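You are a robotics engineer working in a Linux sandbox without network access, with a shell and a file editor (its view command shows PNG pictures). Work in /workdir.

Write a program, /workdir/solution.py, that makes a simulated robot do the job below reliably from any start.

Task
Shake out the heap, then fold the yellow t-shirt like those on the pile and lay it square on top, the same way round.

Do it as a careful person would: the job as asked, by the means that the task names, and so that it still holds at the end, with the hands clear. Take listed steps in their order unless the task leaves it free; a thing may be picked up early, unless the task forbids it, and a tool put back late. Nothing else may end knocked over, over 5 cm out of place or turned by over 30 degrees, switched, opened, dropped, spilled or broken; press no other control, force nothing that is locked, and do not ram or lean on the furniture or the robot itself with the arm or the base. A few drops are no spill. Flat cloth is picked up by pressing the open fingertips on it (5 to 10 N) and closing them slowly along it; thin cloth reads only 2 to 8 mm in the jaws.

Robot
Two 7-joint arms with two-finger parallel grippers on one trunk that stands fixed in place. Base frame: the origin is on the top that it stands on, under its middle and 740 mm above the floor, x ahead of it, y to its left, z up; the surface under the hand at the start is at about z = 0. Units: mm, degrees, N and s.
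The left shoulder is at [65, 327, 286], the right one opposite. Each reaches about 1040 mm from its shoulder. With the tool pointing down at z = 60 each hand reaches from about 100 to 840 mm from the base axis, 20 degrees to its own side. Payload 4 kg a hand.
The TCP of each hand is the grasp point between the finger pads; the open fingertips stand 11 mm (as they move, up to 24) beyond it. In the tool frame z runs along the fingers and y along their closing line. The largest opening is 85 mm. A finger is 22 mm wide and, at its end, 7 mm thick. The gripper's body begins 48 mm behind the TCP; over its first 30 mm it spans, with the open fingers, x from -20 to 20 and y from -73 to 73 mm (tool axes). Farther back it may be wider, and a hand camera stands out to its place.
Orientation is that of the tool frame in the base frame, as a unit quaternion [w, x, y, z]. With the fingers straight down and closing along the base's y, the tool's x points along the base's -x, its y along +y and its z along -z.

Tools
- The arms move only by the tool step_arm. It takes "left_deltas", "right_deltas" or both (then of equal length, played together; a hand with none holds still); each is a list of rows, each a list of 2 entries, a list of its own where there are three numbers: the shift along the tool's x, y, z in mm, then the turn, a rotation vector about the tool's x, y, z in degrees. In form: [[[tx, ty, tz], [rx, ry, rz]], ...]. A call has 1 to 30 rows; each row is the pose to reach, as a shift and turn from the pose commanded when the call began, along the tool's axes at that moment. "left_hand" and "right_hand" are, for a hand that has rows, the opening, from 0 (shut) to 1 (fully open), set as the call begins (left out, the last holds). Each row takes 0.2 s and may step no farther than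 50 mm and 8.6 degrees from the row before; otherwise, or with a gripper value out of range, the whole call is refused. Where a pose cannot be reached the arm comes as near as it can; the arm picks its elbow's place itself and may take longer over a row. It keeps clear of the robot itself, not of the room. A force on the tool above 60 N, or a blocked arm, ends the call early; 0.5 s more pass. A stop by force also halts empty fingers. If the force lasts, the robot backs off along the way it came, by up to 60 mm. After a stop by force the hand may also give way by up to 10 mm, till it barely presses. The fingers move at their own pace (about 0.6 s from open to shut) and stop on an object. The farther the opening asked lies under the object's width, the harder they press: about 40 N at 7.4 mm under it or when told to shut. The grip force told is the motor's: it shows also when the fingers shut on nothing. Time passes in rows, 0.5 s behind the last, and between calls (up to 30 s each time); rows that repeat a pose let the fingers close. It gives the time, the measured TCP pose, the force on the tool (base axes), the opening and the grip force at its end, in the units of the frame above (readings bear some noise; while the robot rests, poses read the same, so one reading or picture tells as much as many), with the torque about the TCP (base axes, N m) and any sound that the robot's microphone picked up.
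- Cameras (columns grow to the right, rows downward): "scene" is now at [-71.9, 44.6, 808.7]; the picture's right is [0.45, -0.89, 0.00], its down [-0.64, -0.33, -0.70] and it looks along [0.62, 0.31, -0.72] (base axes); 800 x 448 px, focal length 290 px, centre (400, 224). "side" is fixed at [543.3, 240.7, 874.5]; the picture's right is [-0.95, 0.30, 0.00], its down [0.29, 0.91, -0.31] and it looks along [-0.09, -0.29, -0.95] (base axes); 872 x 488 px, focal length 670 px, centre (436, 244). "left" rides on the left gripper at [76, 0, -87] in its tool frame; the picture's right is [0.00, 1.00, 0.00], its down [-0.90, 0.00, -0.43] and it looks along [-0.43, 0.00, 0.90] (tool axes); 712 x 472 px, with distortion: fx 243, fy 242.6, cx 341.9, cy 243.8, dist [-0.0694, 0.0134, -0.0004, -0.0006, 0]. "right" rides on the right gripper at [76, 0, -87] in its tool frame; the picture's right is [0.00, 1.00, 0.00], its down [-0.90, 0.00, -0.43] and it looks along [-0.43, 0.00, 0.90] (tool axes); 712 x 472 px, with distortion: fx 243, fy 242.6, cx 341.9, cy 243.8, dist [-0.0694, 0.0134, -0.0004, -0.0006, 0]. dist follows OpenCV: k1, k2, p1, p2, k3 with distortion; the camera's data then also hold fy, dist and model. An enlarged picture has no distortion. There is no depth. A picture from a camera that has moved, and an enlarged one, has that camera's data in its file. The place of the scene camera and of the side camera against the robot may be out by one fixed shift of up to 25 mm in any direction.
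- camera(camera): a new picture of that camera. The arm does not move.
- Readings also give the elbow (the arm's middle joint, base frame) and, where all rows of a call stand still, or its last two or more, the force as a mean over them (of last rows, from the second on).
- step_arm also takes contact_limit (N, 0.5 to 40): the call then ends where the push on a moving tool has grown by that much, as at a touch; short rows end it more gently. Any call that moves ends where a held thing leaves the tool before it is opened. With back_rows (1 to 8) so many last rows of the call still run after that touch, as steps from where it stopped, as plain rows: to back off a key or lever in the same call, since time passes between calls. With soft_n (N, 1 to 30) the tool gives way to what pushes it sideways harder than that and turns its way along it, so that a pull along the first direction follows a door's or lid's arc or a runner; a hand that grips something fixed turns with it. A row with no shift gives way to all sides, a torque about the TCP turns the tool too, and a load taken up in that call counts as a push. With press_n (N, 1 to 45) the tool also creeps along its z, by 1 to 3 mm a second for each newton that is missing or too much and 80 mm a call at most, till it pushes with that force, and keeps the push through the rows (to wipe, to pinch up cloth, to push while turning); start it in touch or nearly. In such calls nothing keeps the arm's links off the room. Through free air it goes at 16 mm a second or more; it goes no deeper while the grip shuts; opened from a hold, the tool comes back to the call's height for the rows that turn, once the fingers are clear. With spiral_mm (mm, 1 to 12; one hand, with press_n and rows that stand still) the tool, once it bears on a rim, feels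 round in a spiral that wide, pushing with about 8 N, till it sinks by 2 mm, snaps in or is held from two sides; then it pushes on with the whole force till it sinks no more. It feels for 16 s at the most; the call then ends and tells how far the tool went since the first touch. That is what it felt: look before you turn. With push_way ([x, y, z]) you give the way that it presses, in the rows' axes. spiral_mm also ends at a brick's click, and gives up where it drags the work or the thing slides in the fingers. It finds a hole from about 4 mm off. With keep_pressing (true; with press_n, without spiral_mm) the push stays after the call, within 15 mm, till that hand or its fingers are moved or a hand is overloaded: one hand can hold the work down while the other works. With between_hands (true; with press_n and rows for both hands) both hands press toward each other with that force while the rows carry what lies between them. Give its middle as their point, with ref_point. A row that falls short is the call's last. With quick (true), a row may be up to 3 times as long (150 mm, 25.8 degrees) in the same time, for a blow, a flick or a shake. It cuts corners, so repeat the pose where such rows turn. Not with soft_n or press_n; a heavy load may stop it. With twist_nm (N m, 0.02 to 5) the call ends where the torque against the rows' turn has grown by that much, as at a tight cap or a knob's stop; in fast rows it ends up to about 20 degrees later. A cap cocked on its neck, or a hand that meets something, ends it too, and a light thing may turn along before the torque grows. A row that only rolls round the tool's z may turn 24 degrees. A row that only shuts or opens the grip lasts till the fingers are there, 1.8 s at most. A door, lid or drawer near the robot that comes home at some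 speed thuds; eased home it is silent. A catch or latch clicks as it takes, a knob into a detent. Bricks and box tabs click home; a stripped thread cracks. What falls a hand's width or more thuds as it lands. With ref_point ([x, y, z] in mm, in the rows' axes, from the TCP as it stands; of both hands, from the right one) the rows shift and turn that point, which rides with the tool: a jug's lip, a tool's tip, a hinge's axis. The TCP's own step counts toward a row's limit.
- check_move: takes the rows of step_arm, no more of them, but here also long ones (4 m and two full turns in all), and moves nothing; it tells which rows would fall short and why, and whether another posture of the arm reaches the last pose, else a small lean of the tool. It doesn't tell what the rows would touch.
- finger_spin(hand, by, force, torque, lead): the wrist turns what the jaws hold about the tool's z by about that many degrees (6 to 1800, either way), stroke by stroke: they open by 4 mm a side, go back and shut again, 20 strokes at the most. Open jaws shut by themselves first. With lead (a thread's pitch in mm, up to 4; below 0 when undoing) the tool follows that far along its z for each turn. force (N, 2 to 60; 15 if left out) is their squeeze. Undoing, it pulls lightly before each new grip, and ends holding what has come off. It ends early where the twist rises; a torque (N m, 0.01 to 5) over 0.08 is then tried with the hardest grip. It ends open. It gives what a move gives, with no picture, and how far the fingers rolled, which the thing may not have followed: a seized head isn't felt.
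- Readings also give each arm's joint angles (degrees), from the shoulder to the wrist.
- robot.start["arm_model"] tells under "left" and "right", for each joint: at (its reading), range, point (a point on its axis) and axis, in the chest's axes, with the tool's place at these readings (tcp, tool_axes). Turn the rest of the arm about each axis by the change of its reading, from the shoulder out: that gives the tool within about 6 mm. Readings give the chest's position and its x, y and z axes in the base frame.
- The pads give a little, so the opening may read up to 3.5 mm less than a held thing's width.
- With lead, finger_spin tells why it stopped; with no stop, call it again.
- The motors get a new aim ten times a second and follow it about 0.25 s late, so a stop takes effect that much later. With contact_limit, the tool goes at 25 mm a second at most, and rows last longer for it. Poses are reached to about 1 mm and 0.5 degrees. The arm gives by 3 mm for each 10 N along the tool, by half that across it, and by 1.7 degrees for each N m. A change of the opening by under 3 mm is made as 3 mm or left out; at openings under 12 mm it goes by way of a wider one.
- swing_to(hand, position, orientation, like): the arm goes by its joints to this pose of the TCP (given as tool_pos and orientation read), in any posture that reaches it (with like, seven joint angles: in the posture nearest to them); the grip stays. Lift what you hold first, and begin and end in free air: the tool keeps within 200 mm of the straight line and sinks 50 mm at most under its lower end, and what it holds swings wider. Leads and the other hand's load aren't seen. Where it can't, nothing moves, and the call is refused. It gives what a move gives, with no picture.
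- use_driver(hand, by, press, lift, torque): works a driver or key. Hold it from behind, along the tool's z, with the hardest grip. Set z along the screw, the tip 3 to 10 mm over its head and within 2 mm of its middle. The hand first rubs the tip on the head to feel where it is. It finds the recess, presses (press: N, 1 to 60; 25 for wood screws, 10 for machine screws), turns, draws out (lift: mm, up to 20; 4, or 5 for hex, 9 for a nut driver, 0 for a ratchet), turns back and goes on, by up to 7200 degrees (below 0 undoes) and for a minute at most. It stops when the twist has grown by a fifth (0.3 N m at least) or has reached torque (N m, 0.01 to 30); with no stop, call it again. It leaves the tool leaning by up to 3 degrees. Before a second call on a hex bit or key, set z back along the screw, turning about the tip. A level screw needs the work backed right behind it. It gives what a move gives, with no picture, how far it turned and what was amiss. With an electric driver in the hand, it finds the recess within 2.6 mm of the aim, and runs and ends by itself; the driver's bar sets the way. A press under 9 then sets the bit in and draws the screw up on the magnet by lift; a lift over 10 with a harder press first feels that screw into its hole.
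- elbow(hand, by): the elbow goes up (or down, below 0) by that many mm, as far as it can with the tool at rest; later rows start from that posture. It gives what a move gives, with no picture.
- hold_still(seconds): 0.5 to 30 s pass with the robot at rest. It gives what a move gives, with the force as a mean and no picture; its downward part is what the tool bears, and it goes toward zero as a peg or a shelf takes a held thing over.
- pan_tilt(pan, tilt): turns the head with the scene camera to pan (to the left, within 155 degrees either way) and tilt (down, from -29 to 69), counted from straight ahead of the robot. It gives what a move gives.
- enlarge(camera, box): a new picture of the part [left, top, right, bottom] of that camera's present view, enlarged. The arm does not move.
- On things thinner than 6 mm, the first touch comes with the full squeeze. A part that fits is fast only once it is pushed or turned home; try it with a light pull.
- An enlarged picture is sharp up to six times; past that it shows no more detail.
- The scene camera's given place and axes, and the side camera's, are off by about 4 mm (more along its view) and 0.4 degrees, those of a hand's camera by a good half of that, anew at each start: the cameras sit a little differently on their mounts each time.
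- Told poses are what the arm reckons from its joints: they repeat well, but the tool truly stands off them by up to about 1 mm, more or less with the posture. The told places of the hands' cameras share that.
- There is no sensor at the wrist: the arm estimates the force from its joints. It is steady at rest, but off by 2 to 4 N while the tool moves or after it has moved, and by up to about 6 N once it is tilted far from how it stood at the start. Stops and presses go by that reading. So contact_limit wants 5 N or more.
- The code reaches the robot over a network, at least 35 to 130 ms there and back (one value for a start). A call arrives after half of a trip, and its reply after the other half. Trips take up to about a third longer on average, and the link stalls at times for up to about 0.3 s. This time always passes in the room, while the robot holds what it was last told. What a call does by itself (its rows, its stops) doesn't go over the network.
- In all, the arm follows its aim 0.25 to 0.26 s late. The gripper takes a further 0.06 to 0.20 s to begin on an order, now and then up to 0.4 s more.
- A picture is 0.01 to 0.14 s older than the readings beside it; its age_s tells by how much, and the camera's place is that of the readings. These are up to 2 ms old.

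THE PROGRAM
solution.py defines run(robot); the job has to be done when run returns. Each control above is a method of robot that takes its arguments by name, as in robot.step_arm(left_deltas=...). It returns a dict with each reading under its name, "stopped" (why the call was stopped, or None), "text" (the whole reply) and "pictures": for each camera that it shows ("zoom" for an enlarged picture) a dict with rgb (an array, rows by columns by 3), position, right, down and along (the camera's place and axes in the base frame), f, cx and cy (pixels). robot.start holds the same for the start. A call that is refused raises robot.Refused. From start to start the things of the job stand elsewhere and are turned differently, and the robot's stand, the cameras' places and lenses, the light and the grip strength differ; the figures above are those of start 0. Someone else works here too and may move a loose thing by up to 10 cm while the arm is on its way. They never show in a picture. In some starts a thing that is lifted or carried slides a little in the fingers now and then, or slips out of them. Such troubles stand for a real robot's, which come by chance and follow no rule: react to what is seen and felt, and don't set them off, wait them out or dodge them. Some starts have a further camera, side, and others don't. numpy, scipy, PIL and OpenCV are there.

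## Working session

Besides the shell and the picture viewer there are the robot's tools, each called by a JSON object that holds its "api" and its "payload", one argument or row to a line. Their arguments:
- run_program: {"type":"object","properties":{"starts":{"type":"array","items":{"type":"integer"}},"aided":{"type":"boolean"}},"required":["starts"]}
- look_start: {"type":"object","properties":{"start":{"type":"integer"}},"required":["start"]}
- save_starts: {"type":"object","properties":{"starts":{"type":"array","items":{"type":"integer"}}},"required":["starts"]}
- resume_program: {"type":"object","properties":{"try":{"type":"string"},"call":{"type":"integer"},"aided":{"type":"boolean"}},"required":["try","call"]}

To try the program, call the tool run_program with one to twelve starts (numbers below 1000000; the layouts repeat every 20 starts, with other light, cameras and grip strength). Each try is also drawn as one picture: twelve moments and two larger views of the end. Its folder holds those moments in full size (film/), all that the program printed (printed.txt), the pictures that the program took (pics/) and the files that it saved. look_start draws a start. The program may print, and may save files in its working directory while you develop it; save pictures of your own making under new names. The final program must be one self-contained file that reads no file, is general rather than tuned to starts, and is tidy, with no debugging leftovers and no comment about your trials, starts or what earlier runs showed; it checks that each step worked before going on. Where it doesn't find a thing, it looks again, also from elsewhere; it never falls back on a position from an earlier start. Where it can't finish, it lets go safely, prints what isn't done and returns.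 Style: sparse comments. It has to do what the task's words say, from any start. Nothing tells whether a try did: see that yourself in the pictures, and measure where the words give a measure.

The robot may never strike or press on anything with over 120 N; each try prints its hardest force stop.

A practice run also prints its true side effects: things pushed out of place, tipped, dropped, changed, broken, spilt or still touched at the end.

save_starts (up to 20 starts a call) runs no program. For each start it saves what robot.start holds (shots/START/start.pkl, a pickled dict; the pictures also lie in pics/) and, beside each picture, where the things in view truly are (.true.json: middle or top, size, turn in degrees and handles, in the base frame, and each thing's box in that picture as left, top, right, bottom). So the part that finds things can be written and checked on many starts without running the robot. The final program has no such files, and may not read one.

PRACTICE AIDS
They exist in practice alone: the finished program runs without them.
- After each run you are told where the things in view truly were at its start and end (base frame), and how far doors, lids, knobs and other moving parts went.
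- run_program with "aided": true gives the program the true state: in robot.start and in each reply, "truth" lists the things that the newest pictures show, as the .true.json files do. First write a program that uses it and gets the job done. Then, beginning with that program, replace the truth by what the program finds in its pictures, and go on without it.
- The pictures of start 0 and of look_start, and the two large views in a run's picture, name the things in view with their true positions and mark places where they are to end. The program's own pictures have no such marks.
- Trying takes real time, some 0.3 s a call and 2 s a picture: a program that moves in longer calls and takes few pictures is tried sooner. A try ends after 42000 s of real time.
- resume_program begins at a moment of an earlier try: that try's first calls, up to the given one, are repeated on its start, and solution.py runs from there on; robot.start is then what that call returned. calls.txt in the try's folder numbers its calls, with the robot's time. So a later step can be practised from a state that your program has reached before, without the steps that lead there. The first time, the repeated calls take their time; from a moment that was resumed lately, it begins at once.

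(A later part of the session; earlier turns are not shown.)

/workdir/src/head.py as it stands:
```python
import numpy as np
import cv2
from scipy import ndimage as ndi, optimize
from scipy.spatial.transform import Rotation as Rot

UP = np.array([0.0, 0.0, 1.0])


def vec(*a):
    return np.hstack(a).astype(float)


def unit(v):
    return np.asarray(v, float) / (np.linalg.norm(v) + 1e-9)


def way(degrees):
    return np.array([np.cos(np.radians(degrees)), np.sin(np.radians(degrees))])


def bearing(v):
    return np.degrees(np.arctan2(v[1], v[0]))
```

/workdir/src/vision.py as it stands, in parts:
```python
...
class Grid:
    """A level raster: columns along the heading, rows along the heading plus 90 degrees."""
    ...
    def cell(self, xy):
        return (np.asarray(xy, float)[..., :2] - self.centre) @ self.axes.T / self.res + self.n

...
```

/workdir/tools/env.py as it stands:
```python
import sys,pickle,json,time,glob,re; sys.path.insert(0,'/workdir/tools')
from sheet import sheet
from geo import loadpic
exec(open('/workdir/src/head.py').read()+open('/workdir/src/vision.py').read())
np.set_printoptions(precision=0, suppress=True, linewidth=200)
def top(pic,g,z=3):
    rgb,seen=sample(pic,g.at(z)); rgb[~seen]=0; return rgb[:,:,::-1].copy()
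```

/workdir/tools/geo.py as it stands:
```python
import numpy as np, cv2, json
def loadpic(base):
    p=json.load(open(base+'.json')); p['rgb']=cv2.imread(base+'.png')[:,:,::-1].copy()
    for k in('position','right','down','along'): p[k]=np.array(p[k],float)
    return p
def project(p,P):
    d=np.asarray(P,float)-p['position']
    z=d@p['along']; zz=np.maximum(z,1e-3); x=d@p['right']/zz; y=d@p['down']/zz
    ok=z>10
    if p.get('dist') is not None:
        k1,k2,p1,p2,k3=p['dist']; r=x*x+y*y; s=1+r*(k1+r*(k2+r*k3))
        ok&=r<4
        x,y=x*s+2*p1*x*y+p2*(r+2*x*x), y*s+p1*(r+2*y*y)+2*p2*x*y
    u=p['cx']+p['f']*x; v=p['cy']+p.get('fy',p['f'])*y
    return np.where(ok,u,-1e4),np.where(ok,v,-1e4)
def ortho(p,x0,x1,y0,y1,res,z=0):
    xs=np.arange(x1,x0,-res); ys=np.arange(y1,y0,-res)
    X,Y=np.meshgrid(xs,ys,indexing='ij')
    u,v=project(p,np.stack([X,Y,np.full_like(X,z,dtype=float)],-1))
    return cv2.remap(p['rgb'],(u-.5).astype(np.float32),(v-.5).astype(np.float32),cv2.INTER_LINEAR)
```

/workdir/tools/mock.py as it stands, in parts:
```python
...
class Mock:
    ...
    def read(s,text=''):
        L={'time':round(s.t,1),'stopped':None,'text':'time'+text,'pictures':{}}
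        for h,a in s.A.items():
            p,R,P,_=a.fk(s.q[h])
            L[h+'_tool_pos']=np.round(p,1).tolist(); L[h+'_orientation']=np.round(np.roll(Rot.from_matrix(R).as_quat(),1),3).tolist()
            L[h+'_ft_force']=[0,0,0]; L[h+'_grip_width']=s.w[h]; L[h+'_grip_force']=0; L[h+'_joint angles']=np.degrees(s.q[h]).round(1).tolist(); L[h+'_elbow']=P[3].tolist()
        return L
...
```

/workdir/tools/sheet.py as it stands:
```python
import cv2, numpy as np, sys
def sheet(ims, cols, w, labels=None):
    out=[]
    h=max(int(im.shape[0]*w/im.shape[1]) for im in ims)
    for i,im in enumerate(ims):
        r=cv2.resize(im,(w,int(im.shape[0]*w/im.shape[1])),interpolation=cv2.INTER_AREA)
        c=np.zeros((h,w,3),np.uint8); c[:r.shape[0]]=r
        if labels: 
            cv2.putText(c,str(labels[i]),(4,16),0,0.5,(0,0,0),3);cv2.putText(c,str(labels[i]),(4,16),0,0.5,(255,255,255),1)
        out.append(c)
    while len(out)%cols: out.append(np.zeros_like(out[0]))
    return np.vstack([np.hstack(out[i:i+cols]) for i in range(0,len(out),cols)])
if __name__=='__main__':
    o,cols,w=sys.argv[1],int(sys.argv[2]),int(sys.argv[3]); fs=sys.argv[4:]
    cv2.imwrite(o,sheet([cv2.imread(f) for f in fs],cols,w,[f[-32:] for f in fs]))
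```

View /workdir/start0/pics/000_scene.png

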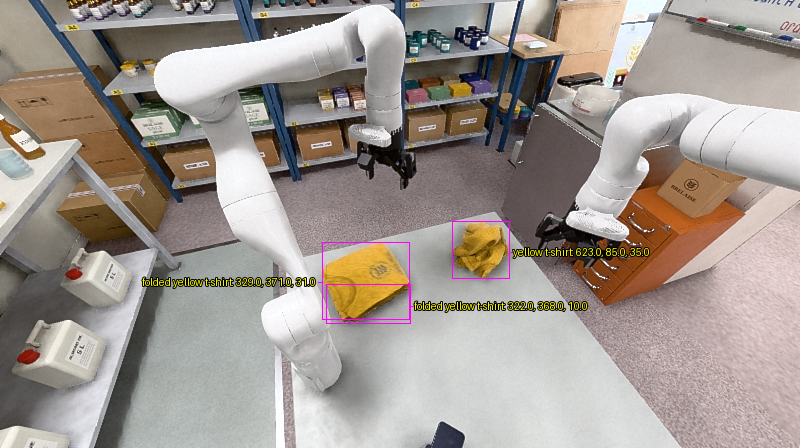

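View /workdir/start0/pics/000_side.png

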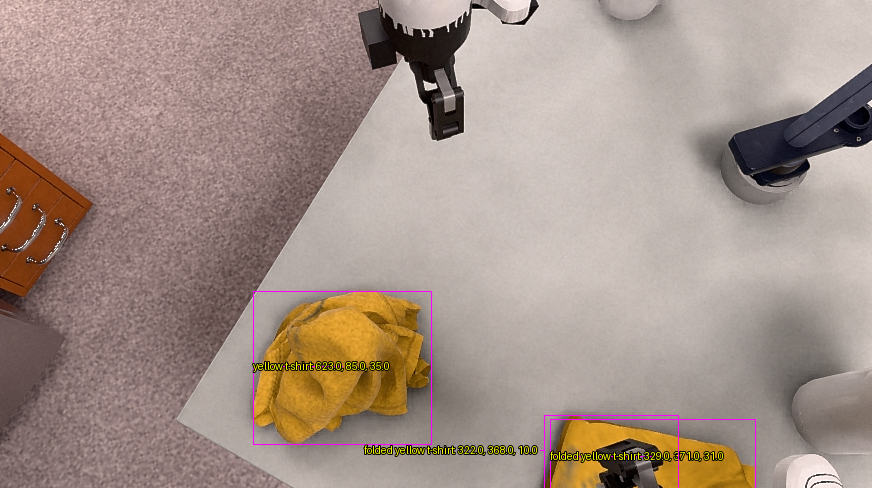

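```bash
cd /workdir && ls runs/004_start12 runs/004_start12/pics runs/004_start12/film; cat shots/0/pics/000_scene.true.json; cat src/lib0.py; cat tools/t_table.py tools/t_mock.py
```

```text
runs/004_start12:
calls.txt
film
film.png
pics
printed.txt
solution.py

runs/004_start12/film:
00_0s.png
01_16s.png
02_17s.png
03_27s.png
04_38s.png
05_44s.png
06_44s.png
07_55s.png
08_65s.png
09_78s.png
10_84s.png
11_93s.png

runs/004_start12/pics:
000_left.json
000_left.png
000_right.json
000_right.png
000_scene.json
000_scene.png
000_side.json
000_side.png
006_scene.json
006_scene.png
007_left.json
007_left.png
008_right.json
008_right.png
015_scene.json
015_scene.png
016_left.json
016_left.png
022_left.json
022_left.png
026_scene.json
026_scene.png
030_scene.json
030_scene.png
031_right.json
031_right.png
036_right.json
036_right.png
042_zoom.json
042_zoom.png
046_zoom.json
046_zoom.png
050_left.json
050_left.png
060_zoom.json
060_zoom.png
066_left.json
066_left.png
068_zoom.json
068_zoom.png
{"time_s": 0.0, "things": [{"name": "yellow t-shirt", "centre": [623.0, 85.0, 35.0], "corners": [[743.0, 129.0, 4.0], [527.0, 145.0, 11.0], [510.0, 43.0, 7.0], [666.0, 3.0, 10.0]], "top_z": 128.0, "own_corners": [[676.0, 146.0, 2.0], [643.0, 75.0, 1.0], [535.0, 133.0, 1.0], [717.0, 88.0, 3.0]], "lies_open": 0.18, "neck": [525.0, 44.0, 2.0], "box": [452, 221, 509, 278]}, {"name": "folded yellow t-shirt", "centre": [329.0, 371.0, 31.0], "size": [215.0, 244.0, 21.0], "yaw": 59.0, "tilt": 0, "foot_top_z": [21.0, 41.0], "box": [322, 242, 409, 319]}, {"name": "folded yellow t-shirt", "centre": [322.0, 368.0, 10.0], "size": [215.0, 244.0, 21.0], "yaw": 57.0, "tilt": 0, "foot_top_z": [-2.0, 22.0], "box": [326, 284, 410, 323]}]}import time, pickle
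import numpy as np, cv2
from scipy.spatial.transform import Rotation as Rot, Slerp
np.set_printoptions(precision=0, suppress=True)
UP = np.array([0, 0, 1.0])
def V(*a): return np.array(a, float)
def unit(v): v = np.asarray(v, float); return v / (np.linalg.norm(v) + 1e-12)
def aim(yaw=0.0, tilt=0.0, roll=0.0):
    "tool down, tilted toward heading yaw, then rolled about its own z"
    return Rot.from_euler('ZYZ', [yaw, 180 - tilt, roll], degrees=True)

class Arm:
    def __init__(s, m, chest):
        s.at = np.radians(m['at']); s.lim = np.radians(m['range'])
        s.pt = np.array(m['point']) + chest; s.ax = np.array([unit(a) for a in m['axis']])
        s.tcp = np.array(m['tcp']) + chest; s.R = Rot.from_matrix(np.array(m['tool_axes']).T).as_matrix()
        s.K = np.array([np.cross(np.eye(3), a) for a in s.ax]); s.K2 = s.K @ s.K
    def fk(s, q):
        d = q - s.at
        Rs = np.eye(3) + np.sin(d)[:, None, None] * s.K + (1 - np.cos(d))[:, None, None] * s.K2
        R = np.eye(3); t = np.zeros(3); P = np.empty((7, 3)); A = np.empty((7, 3))
        for i in range(7):
            P[i] = R @ s.pt[i] + t; A[i] = R @ s.ax[i]
            R = R @ Rs[i]; t = P[i] - R @ s.pt[i]
        return R @ s.tcp + t, R @ s.R, P, A
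    def ik(s, p, R, q, n=60):
        R = R.as_matrix(); q = q.copy(); lo, hi = s.lim[:, 0] + .04, s.lim[:, 1] - .04
        for _ in range(n):
            t, M, P, A = s.fk(q)
            e = np.r_[p - t, 300 * cv2.Rodrigues(R @ M.T)[0].ravel()]
            err = np.linalg.norm(e)
            if err < 1: break
            J = np.vstack([np.cross(A, t - P).T, 300 * A.T])
            e *= min(1, 120 / err)
            dq = J.T @ np.linalg.solve(J @ J.T + 200 * np.eye(6), e)
            stuck = ((q + dq < lo) | (q + dq > hi))
            if stuck.any():
                J[:, stuck] = 0; dq = J.T @ np.linalg.solve(J @ J.T + 200 * np.eye(6), e)
            q = np.clip(q + dq, lo, hi)
        return q, err

class Bot:
    def __init__(s, robot):
        s.r = robot; s.last = robot.start; s.t0 = time.time()
    def pose(s, h):
        q = s.last[h + '_orientation']
        return np.array(s.last[h + '_tool_pos'], float), Rot.from_quat([q[1], q[2], q[3], q[0]])
    def log(s, tag):
        L = s.last
        ex = [l for l in L['text'].split('\n') if not l.startswith(('left_', 'right_', 'chest', 'head', 'time', 'left joints', 'right joints'))]
        print(f"[{time.time()-s.t0:.0f}s] t={L['time']} {tag}", *[f"{h[0]} {V(*L[h+'_tool_pos'])} F{V(*L[h+'_ft_force'])} w{L[h+'_grip_width']} q{V(*L[h+'_joint angles'])}" for h in ('left', 'right')], L['stopped'] or '', ex or '', flush=True)
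    def rows(s, paths, grip={}, tag='', **kw):
        a = {}
        for h, path in paths.items():
            p0, R0 = s.pose(h); Ri = R0.inv()
            a[h + '_deltas'] = [[Ri.apply(p - p0).tolist(), (Ri * R).as_rotvec(degrees=True).tolist()] for p, R in path]
            if h in grip: a[h + '_hand'] = grip[h]
        s.last = s.r.step_arm(**a, **kw); s.log(tag)
        return s.last
    def path(s, ways, step=48, turn=8.3):
        cur = {h: s.pose(h) for h in ways[0]}; out = {h: [] for h in cur}
        for w in ways:
            w = {h: (np.array(p, float), cur[h][1] if R is None else R) for h, (p, R) in w.items()}
            n = max(max(1, int(np.ceil(np.linalg.norm(p - cur[h][0]) / step)), int(np.ceil(np.degrees((cur[h][1].inv() * R).magnitude()) / turn))) for h, (p, R) in w.items())
            for h, (p, R) in w.items():
                p0, R0 = cur[h]; rv = (R0.inv() * R).as_rotvec()
                out[h] += [(p0 + (p - p0) * k / n, R0 * Rot.from_rotvec(rv * k / n)) for k in range(1, n + 1)]
                cur[h] = (p, R)
        return out
    def go(s, *ways, step=48, turn=8.3, grip={}, tag='go', **kw):
        if kw.get('quick'): step, turn = (step * 3 if step == 48 else step), turn * 3
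        P = s.path(ways, step, turn); n = len(next(iter(P.values())))
        for i in range(0, n, 30): s.rows({h: v[i:i + 30] for h, v in P.items()}, grip, tag, **kw)
        return s.last
    def grip(s, **g):
        return s.rows({h: [s.pose(h)] for h in g}, g, 'grip')
    def head(s, pan, tilt):
        s.last = s.r.pan_tilt(pan=pan, tilt=tilt)
    def cam(s, c, box=None):
        r = s.r.enlarge(camera=c, box=box) if box else s.r.camera(camera=c)
        T = [t for t in r.get('truth', []) if 'own_corners' in t]
        if T: s.T = T[0]; print(f'[{time.time()-s.t0:.0f}s] truth', {k: T[0][k] for k in ('own_corners', 'neck', 'lies_open', 'top_z')})
        return r['pictures']['zoom' if box else c]
exec(open('tools/env.py').read())
ims=[]
for d in sys.argv[1:]:
    fs=sorted(glob.glob(f'{d}/pics/*.png'))[4:7]
    pics=[loadpic(f[:-4]) for f in fs]
    t=time.time(); tb=find_table(pics)
    print(d,[(round(bearing(n),1),round(o)) for n,o in tb],round(time.time()-t,1))
    g=Grid((250,0),900,4,90)
    for p in pics[1:]:
        o,seen=look_down(p,g,0); o=o[:,:,::-1].copy(); o[~seen]//=3
        for n,d_ in tb:
            a=g.cell(n*d_+3000*np.array([-n[1],n[0]])).astype(int); b=g.cell(n*d_-3000*np.array([-n[1],n[0]])).astype(int)
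            cv2.line(o,tuple(a),tuple(b),(0,0,255),1)
        ims.append(o[:,::-1])
cv2.imwrite('v/a.png',sheet(ims[:12],6,300))
import sys,io,contextlib; sys.path[:0]=['/workdir','/workdir/tools']
import solution, mock
solution.MOCK=True
for i in map(int,sys.argv[1:]):
    m=mock.Mock(i); f=io.StringIO()
    try:
        with contextlib.redirect_stdout(f): solution.run(m)
    except Exception as e:
        print(f.getvalue()[-1500:]); raise
    out=f.getvalue().split('\n')
    print(i,'time',round(m.t))
    for l in out:
        if len(sys.argv)==2 or 'NOTE' in l or 'differs' in l: print(l)
```

View /workdir/runs/004_start12/pics/050_left.png

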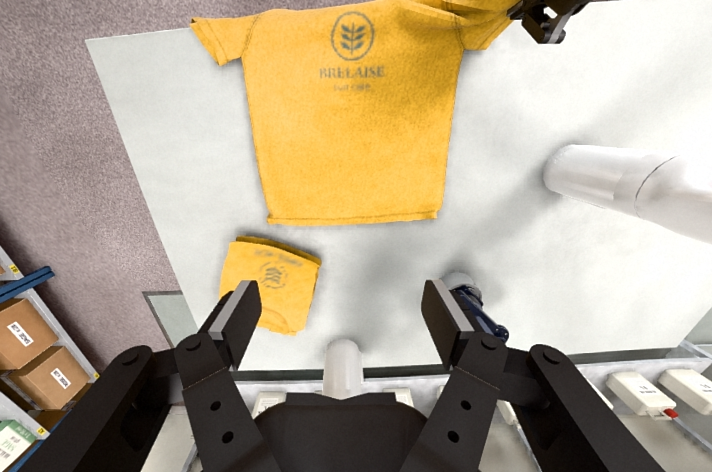

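View /workdir/runs/004_start12/pics/007_left.png

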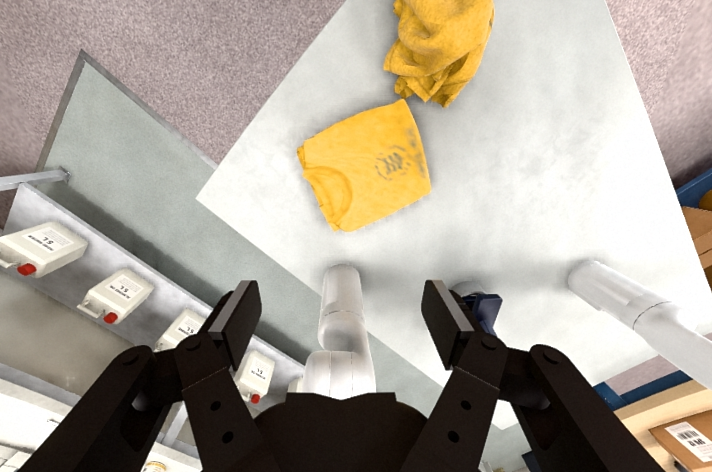

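View /workdir/runs/004_start12/film.png

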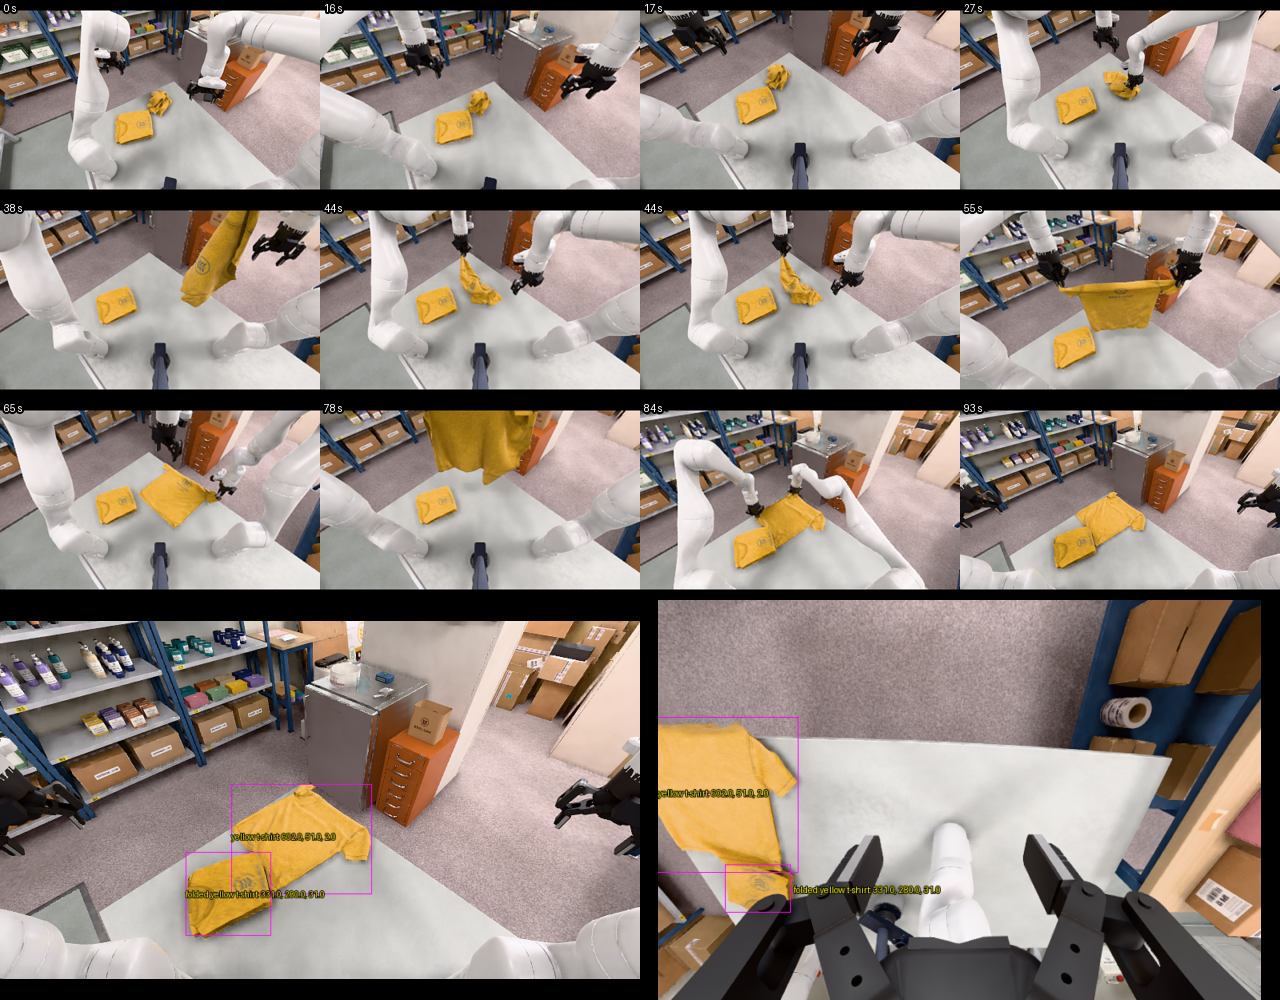

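```bash
cd /workdir && cat > tools/layouts.py <<'E'
import json,numpy as np
TAB={0:(659,535),1:(762,477),2:(812,382),3:(717,390),4:(470,529),5:(462,527),6:(527,767),7:(710,424),8:(470,537),9:(770,377),10:(775,479),11:(720,429),12:(662,532),13:(712,437),14:(462,532),15:(663,530),16:(477,662),17:(462,537),18:(765,382),19:(815,332)}
def layout(i):
    T={}
    import glob
    for f in glob.glob(f'/workdir/shots/{i}/pics/000_*.true.json'):
        for t in json.load(open(f))['things']: T[tuple(t['centre'])]=t
    heap=[t for t in T.values() if 'own_corners' in t][0]
    piles=sorted([t for t in T.values() if 'yaw' in t],key=lambda t:-t['centre'][2])
    return TAB[i],heap,piles
E
cat > /tmp/l.py <<'E'
exec(open('tools/env.py').read())
from layouts import *
ims=[]
for i in range(20):
    (a,b),heap,piles=layout(i)
    print(i,a,b,'heap',heap['centre'][:2],'pile',[(p['centre'],p['yaw'],p['size']) for p in piles][:1],len(piles))
    im=np.full((380,400,3),255,np.uint8)
    P=lambda p:(int(200-p[1]/4),int(270-p[0]/4))
    S,T=way(45),way(-45)
    if i in(6,16): poly=[S*a+T*b,S*(a-800)+T*b,S*(a-800)+T*(b-1600),S*a+T*(b-1600)]
    else: poly=[S*a+T*b,S*(a-1600)+T*b,S*(a-1600)+T*(b-800),S*a+T*(b-800)]
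    cv2.fillPoly(im,[np.array([P(p) for p in poly])],(200,200,200))
    for c,r in(((60,330),46),((60,-330),46),((0,0),50)): cv2.circle(im,P(c),int(r/4),(0,0,0),-1)
    for c in((60,330),(60,-330)):
        cv2.circle(im,P(c),734//4,(255,0,0),1); cv2.circle(im,P(c),260//4,(255,0,0),1)
    cv2.fillPoly(im,[np.array([P(p) for p in heap['corners']])],(0,120,255))
    p=piles[0]; c=np.array(p['centre'][:2]); u,v=way(p['yaw']),way(p['yaw']+90)
    cv2.fillPoly(im,[np.array([P(c+u*k*107+v*l*122) for k,l in((1,1),(1,-1),(-1,-1),(-1,1))])],(0,200,230))
    cv2.circle(im,P(c+v*100),6,(0,0,200),-1)
    cv2.putText(im,str(i),(5,25),0,.9,(0,0,0),2)
    ims.append(im)
cv2.imwrite('v/a.png',sheet(ims,5,360))
E
python /tmp/l.py
```

```text
0 659 535 heap [623.0, 85.0] pile [([329.0, 371.0, 31.0], 59.0, [215.0, 244.0, 21.0])] 2
1 762 477 heap [666.0, 207.0] pile [([354.0, 420.0, 31.0], 50.0, [215.0, 244.0, 21.0])] 2
2 812 382 heap [638.0, 301.0] pile [([350.0, 575.0, 31.0], 35.0, [215.0, 244.0, 21.0])] 2
3 717 390 heap [537.0, 203.0] pile [([267.0, 421.0, 31.0], 27.0, [215.0, 244.0, 21.0])] 2
4 470 529 heap [469.0, -51.0] pile [([188.0, 134.0, 31.0], 18.0, [215.0, 244.0, 21.0])] 2
5 462 527 heap [412.0, -22.0] pile [([219.0, 154.0, 31.0], 39.0, [215.0, 244.0, 21.0])] 2
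6 527 767 heap [393.0, -457.0] pile [([583.0, -187.0, 31.0], -35.0, [215.0, 244.0, 21.0])] 2
7 710 424 heap [527.0, 269.0] pile [([282.0, 391.0, 31.0], 37.0, [215.0, 244.0, 21.0])] 2
8 470 537 heap [480.0, -55.0] pile [([214.0, 202.0, 31.0], 47.0, [215.0, 244.0, 21.0])] 2
9 770 377 heap [518.0, 326.0] pile [([315.0, 524.0, 31.0], 40.0, [215.0, 244.0, 21.0])] 2
10 775 479 heap [660.0, 170.0] pile [([364.0, 379.0, 31.0], 21.0, [215.0, 244.0, 21.0])] 2
11 720 429 heap [532.0, 274.0] pile [([283.0, 461.0, 31.0], 24.0, [215.0, 244.0, 21.0])] 2
12 662 532 heap [566.0, 164.0] pile [([331.0, 280.0, 31.0], 25.0, [215.0, 244.0, 21.0])] 2
13 712 437 heap [557.0, 192.0] pile [([296.0, 412.0, 31.0], 15.0, [215.0, 244.0, 21.0])] 2
14 462 532 heap [468.0, -64.0] pile [([215.0, 146.0, 31.0], 51.0, [215.0, 244.0, 21.0])] 2
15 663 530 heap [580.0, 90.0] pile [([308.0, 315.0, 31.0], 37.0, [215.0, 244.0, 21.0])] 2
16 477 662 heap [229.0, -511.0] pile [([447.0, -184.0, 31.0], -42.0, [215.0, 244.0, 21.0])] 2
17 462 537 heap [500.0, -57.0] pile [([234.0, 157.0, 31.0], 53.0, [215.0, 244.0, 21.0])] 2
18 765 382 heap [490.0, 256.0] pile [([347.0, 447.0, 31.0], 49.0, [215.0, 244.0, 21.0])] 2
19 815 332 heap [554.0, 319.0] pile [([286.0, 562.0, 31.0], 33.0, [215.0, 244.0, 21.0])] 2
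```

View /workdir/v/a.png

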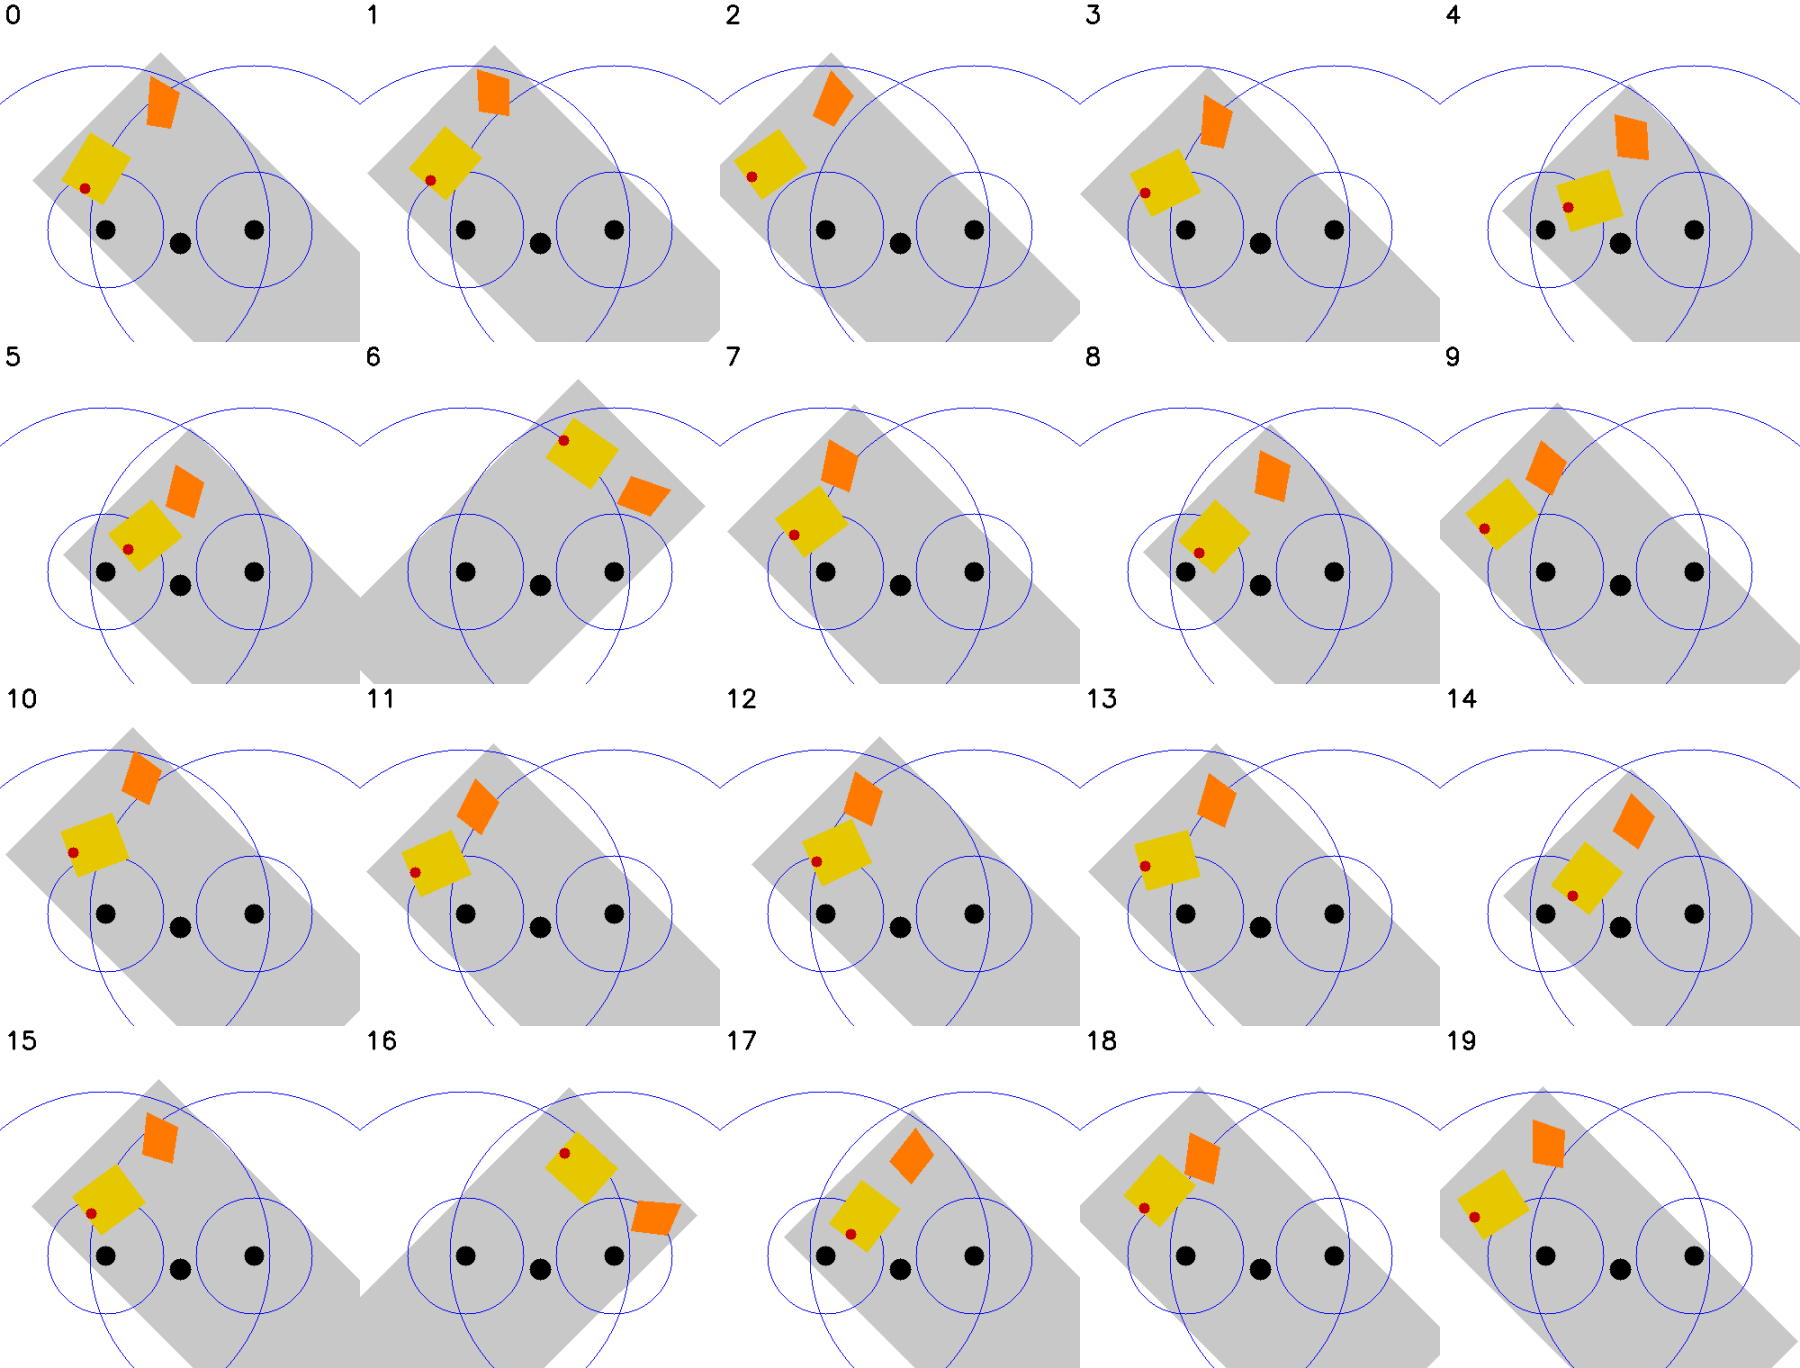

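```bash
cd /workdir && cat > /tmp/l.py <<'E'
exec(open('tools/env.py').read())
S=pickle.load(open('shots/0/start.pkl','rb'))
print(S['arm_model']['left']['range'],S['arm_model']['right']['range'])
print(np.array(S['arm_model']['left']['point']), S['arm_model']['left']['tcp'])
ims=[]
for f,c in(('050_left',(520,0)),('066_left',(520,50))):
    p=loadpic('runs/004_start12/pics/'+f)
    g=Grid(c,350,1,45); o=top(p,g,3)
    for k in range(0,701,50):
        cv2.line(o,(k,0),(k,700),(90,90,90),1);cv2.line(o,(0,k),(700,k),(90,90,90),1)
    ims.append(o)
cv2.imwrite('v/a.png',np.hstack(ims))
E
python /tmp/l.py; grep -n "" runs/004_start12/printed.txt | tail -32 | cut -c1-230
```

```text
[[-175.0, 175.0], [-126.0, 126.0], [-175.0, 175.0], [2.0, 145.0], [-175.0, 175.0], [-117.0, 117.0], [-175.0, 175.0]] [[-175.0, 175.0], [-126.0, 126.0], [-175.0, 175.0], [2.0, 145.0], [-175.0, 175.0], [-117.0, 117.0], [-175.0, 175.0]]
[[  60.  330. -128.]
 [  64.  327.    0.]
 [ 147.  445.  154.]
 [ 220.  563.  312.]
 [ 356.  412.  355.]
 [ 428.  336.  375.]
 [ 427.  336.  207.]] [427.3, 335.7, 65.2]
30:  #27 [1174] t=46.5 _run_code/pinch 3 R[ 383. -121.   23.] F[-0.  1.  0.] w60.5 q[ 27.  38.  -8. 118.  13.  24.   0.]  
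31:  #28 [1205] t=47.5 _run_code/pinch 2 R[ 382. -119.   20.] F[-1.  0.  7.] w61.6 q[ 27.  38.  -8. 118.  13.  24.   0.]  
32:  #29 [1258] t=48.9 _run_code/pinch 1 R[ 384. -121.   24.] F[-2. -1. 18.] w20.0 q[ 28.  38.  -8. 118.  13.  24.  -1.]  
33:  #30 camera right truth [[506, 8, 1], [405, -67, 7], [382, -132, 2], [603, 95, 185]] [490, 11, 30] 0.23 203.0
34:  #31 [1375] t=51.9 _run_code/stretch 9 L[399. 248. 450.] F[ 0. -3.  2.] w4.8 q[ 25.   5.  14.  76.  -2. 100. -12.] R[ 402. -249.  443.] F[-2.  7. -2.] w3.9 q[  9.   6.  -4.  75.  -0.  99. -12.]  
35:  #32 [1430] t=53.3 _run_code/stretch 5 L[399. 255. 450.] F[ 1. -5.  2.] w4.8 q[ 24.   5.  14.  75.  -2. 100. -10.] R[ 401. -254.  445.] F[-1.  7. -0.] w3.9 q[  9.   6.  -3.  75.  -0.  99. -12.] STOP stopped in row 1 (left hand
36:SPAN 508.9260358834081 2.0
37:  #33 [1473] t=54.6 _run_code/stretch pan_tilt  
38:  #34 enlarge scene truth [[377, 157, 106], [410, -164, 104], [390, -255, 423], [415, 253, 432]] [447, 0, 378] 0.18 450.0
39:  #35 [1638] t=59.0 _run_module_as_main/_run_code 18 L[709.   5.  65.] F[-2. -0.  1.] w4.4 q[ 30.  70.  14.  32. -13.  76. -68.] R[ 358. -360.   71.] F[-2.  1.  2.] w3.7 q[ -1.  24.   5. 132.  -4.  23.  54.]  
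40:  #36 [1679] t=60.3 _run_module_as_main/_run_code pan_tilt  
41:  #37 enlarge scene truth [[415, 157, 11], [184, -92, 15], [351, -369, 48], [722, 15, 48]] [571, -215, -23] 0.77 76.0
42:HELD {'left': 3, 'right': 2} [np.float64(24.197933796090965), np.float64(24.904818810824533)]
43:  #38 [1758] t=62.4 _run_module_as_main/_run_code 1 L[706.  -3.  99.] F[-1. -0.  2.] w85.1 q[ 30.  66.  14.  33. -13.  76. -68.]  
44:  #39 [1860] t=65.5 _run_module_as_main/_run_code 8 L[377. -24. 380.] F[1. 2. 1.] w85.1 q[ 41.  24. -12.  64.   5.  93.  -4.]  
45:  #40 camera left truth [[427, 147, 11], [180, -88, 15], [351, -369, 48], [720, -43, -35]] [524, -228, -69] 0.74 76.0
46:tail [250.  -9.] [266. -24.]
47:  #41 [1942] t=67.8 _run_code/pinch 4 L[200. -91. 111.] F[0. 1. 2.] w60.5 q[ 62.  33. -13. 103.  10.  45. -35.]  
48:  #42 [1981] t=69.0 _run_code/pinch 3 L[199. -92.  22.] F[0. 1. 1.] w60.5 q[ 65.  42. -10. 107.  13.  32. -38.]  
49:  #43 [2015] t=70.0 _run_code/pinch 2 L[201. -92.  21.] F[0. 3. 7.] w60.7 q[ 65.  43. -10. 106.  12.  32. -38.]  
50:  #44 [2068] t=71.4 _run_code/pinch 1 L[201. -93.  26.] F[-0.  2. 16.] w3.7 q[ 65.  42. -10. 106.  12.  32. -38.]  
51:  #45 [2230] t=75.0 _run_code/stretch 11 L[402. 136. 552.] F[-0.  1.  0.] w3.7 q[ 31.   6.   2.  56.  -0. 105. -28.] R[ 398. -139.  560.] F[-3.  0. -1.] w3.7 q[ 24.   6.  -7.  55.   1. 106. -30.]  
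52:  #46 [2374] t=77.9 _run_code/stretch 8 L[399. 182. 560.] F[-1. -2.  1.] w3.9 q[ 27.   3.   5.  58.  -1. 106. -23.] R[ 400. -182.  560.] F[-0.  6. -1.] w3.7 q[ 19.   3.  -4.  57.  -0. 106. -23.] STOP stopped in row 3 (right han
53:SPAN 364.10167536005656 7.8
54:  #47 [2427] t=79.2 _run_code/stretch pan_tilt  
55:  #48 enlarge scene truth [[411, 209, 226], [386, 179, 548], [395, -181, 536], [439, -42, 95]] [431, -198, 314] 0.12 567.0
56:  #49 [2665] t=84.3 _run_module_as_main/_run_code 22 L[545. 306.  46.] F[-0. -1.  2.] w3.7 q[  4.  42.   2.  98.  -2.  40. -21.] R[791.  53.  41.] F[-6.  2.  0.] w3.7 q[28. 74. -1. 30.  1. 54. -8.]  
57:  #50 [2743] t=86.3 _run_module_as_main/_run_code 1 L[541. 311.  44.] F[0. 0. 1.] w50.4 q[  4.  42.   2.  99.  -2.  39. -21.] R[791.  57.  47.] F[-1.  1. -0.] w49.9 q[28. 73. -1. 30.  1. 54. -8.]  
58:  #51 [2823] t=90.6 _run_module_as_main/_run_code 12 L[434. -50. 430.] F[-1.  1.  1.] w85.1 q[ 39.  33. -16.  40.   9. 106.  -4.] R[ 249. -498.  398.] F[-1.  3.  1.] w85.1 q[ -8. -10.  27.  98.   4.  91.  -7.]  
59:  #52 camera left truth [[325, 147, 11], [591, 332, 7], [816, 38, -8], [472, -142, 1]] [685, -85, -62] 0.79 45.0
60:  #53 [2832] t=93.0 _run_module_as_main/_run_code 6 L[250. 500. 399.] F[2. 1. 2.] w85.1 q[ -8. -10.  27.  98.   4.  91.  -7.]  
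61:  #54 enlarge scene truth [[325, 147, 11], [591, 332, 7], [816, 38, -8], [472, -142, 1]] [685, -85, -62] 0.79 45.0
```

View /workdir/v/a.png

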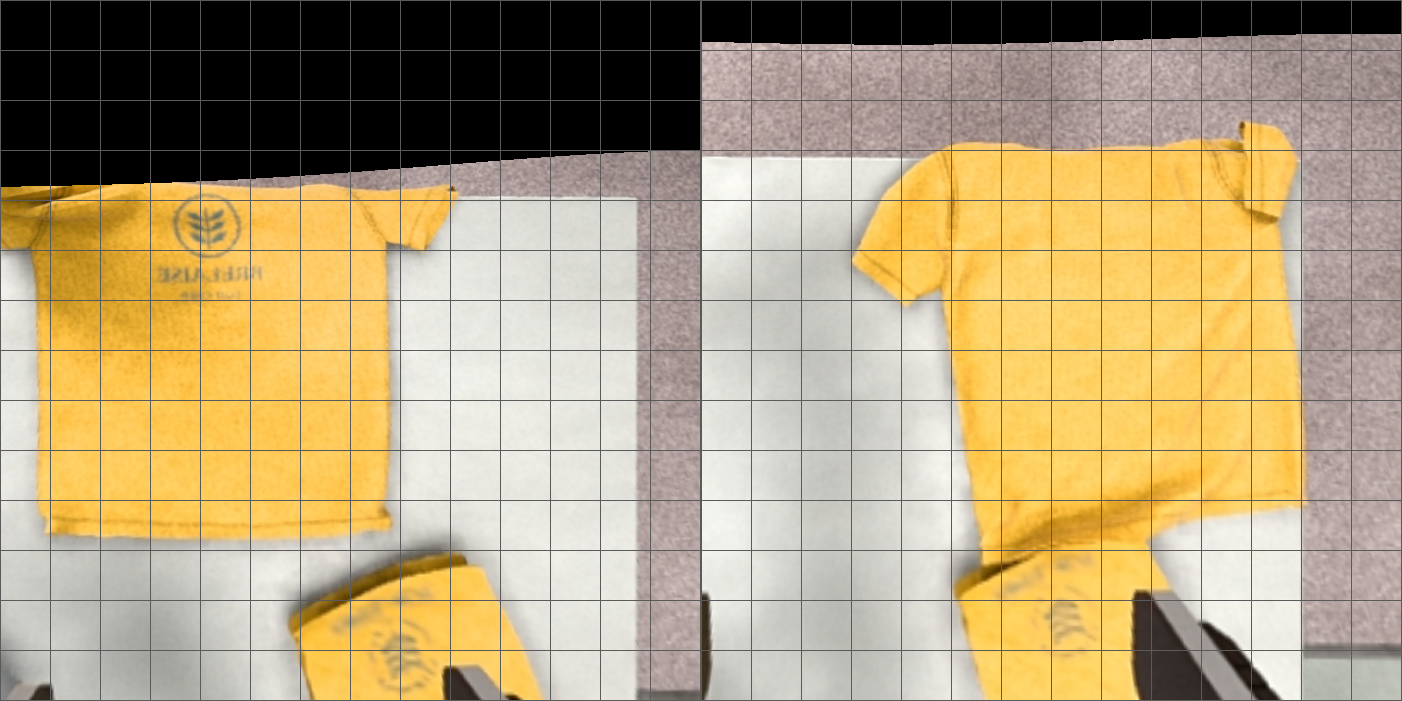

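```bash
cd /workdir && cat > /tmp/l.py <<'E'
exec(open('tools/env.py').read())
from layouts import *
ims=[]
for i in (12,15,7):
    p=loadpic(f'runs/004_start{i}/pics/007_left')
    pl=layout(i)[2][0]
    g=Grid(pl['centre'],160,.7,pl['yaw']); o=top(p,g,41)
    for k in(-1,1):
        for a,b in(((k*107,-122),(k*107,122)),((-107,k*122),(107,k*122))):
            A,B=[g.cell(np.array(pl['centre'][:2])+np.array(q)@g.axes).astype(int) for q in(a,b)]
            cv2.line(o,tuple(A),tuple(B),(255,0,0),1)
    ims.append(o)
cv2.imwrite('v/a.png',np.hstack(ims))
E
python /tmp/l.py; for i in 0 1 2 3 7 9 10 11 13 15 18; do grep -h "truth" runs/004_start$i/printed.txt | awk '{print $(NF-1)}' | tr '\n' ' '; echo; done
```

```text
0.18 0.18 0.18 0.26 0.26 0.25 0.11 0.24 0.24 0.23 0.14 0.41 0.43 0.14 0.58 0.58 
0.17 0.17 0.17 0.21 0.21 0.19 0.08 0.23 0.23 0.22 0.16 0.36 0.4 0.18 0.64 0.64 
0.17 0.17 0.17 0.24 0.24 0.22 0.07 0.23 0.23 0.22 0.07 0.26 0.26 0.07 0.15 0.15 
0.17 0.17 0.17 0.24 0.24 0.22 0.13 0.26 0.26 0.25 0.12 0.61 0.09 0.09 0.17 0.17 
0.17 0.17 0.17 0.24 0.24 0.23 0.13 0.25 0.25 0.23 0.17 0.69 0.1 0.09 0.17 0.17 
0.17 0.17 0.17 0.24 0.24 0.23 0.13 0.24 0.24 0.23 0.18 0.69 0.1 0.1 0.21 0.21 
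0.17 0.17 0.17 0.25 0.25 0.23 0.12 0.24 0.24 0.22 0.13 0.42 0.43 0.11 0.39 0.39 
0.17 0.17 0.17 0.23 0.23 0.22 0.13 0.25 0.25 0.24 0.15 0.64 0.1 0.1 0.16 0.16 
0.17 0.17 0.17 0.25 0.25 0.24 0.13 0.28 0.28 0.27 0.16 0.72 0.1 0.09 0.14 0.14 
0.18 0.18 0.18 0.23 0.23 0.22 0.12 0.26 0.26 0.25 0.15 0.41 0.41 0.15 0.51 0.51 
0.17 0.17 0.17 0.25 0.25 0.23 0.12 0.28 0.28 0.27 0.12 0.59 0.09 0.09 0.17 0.17 
```

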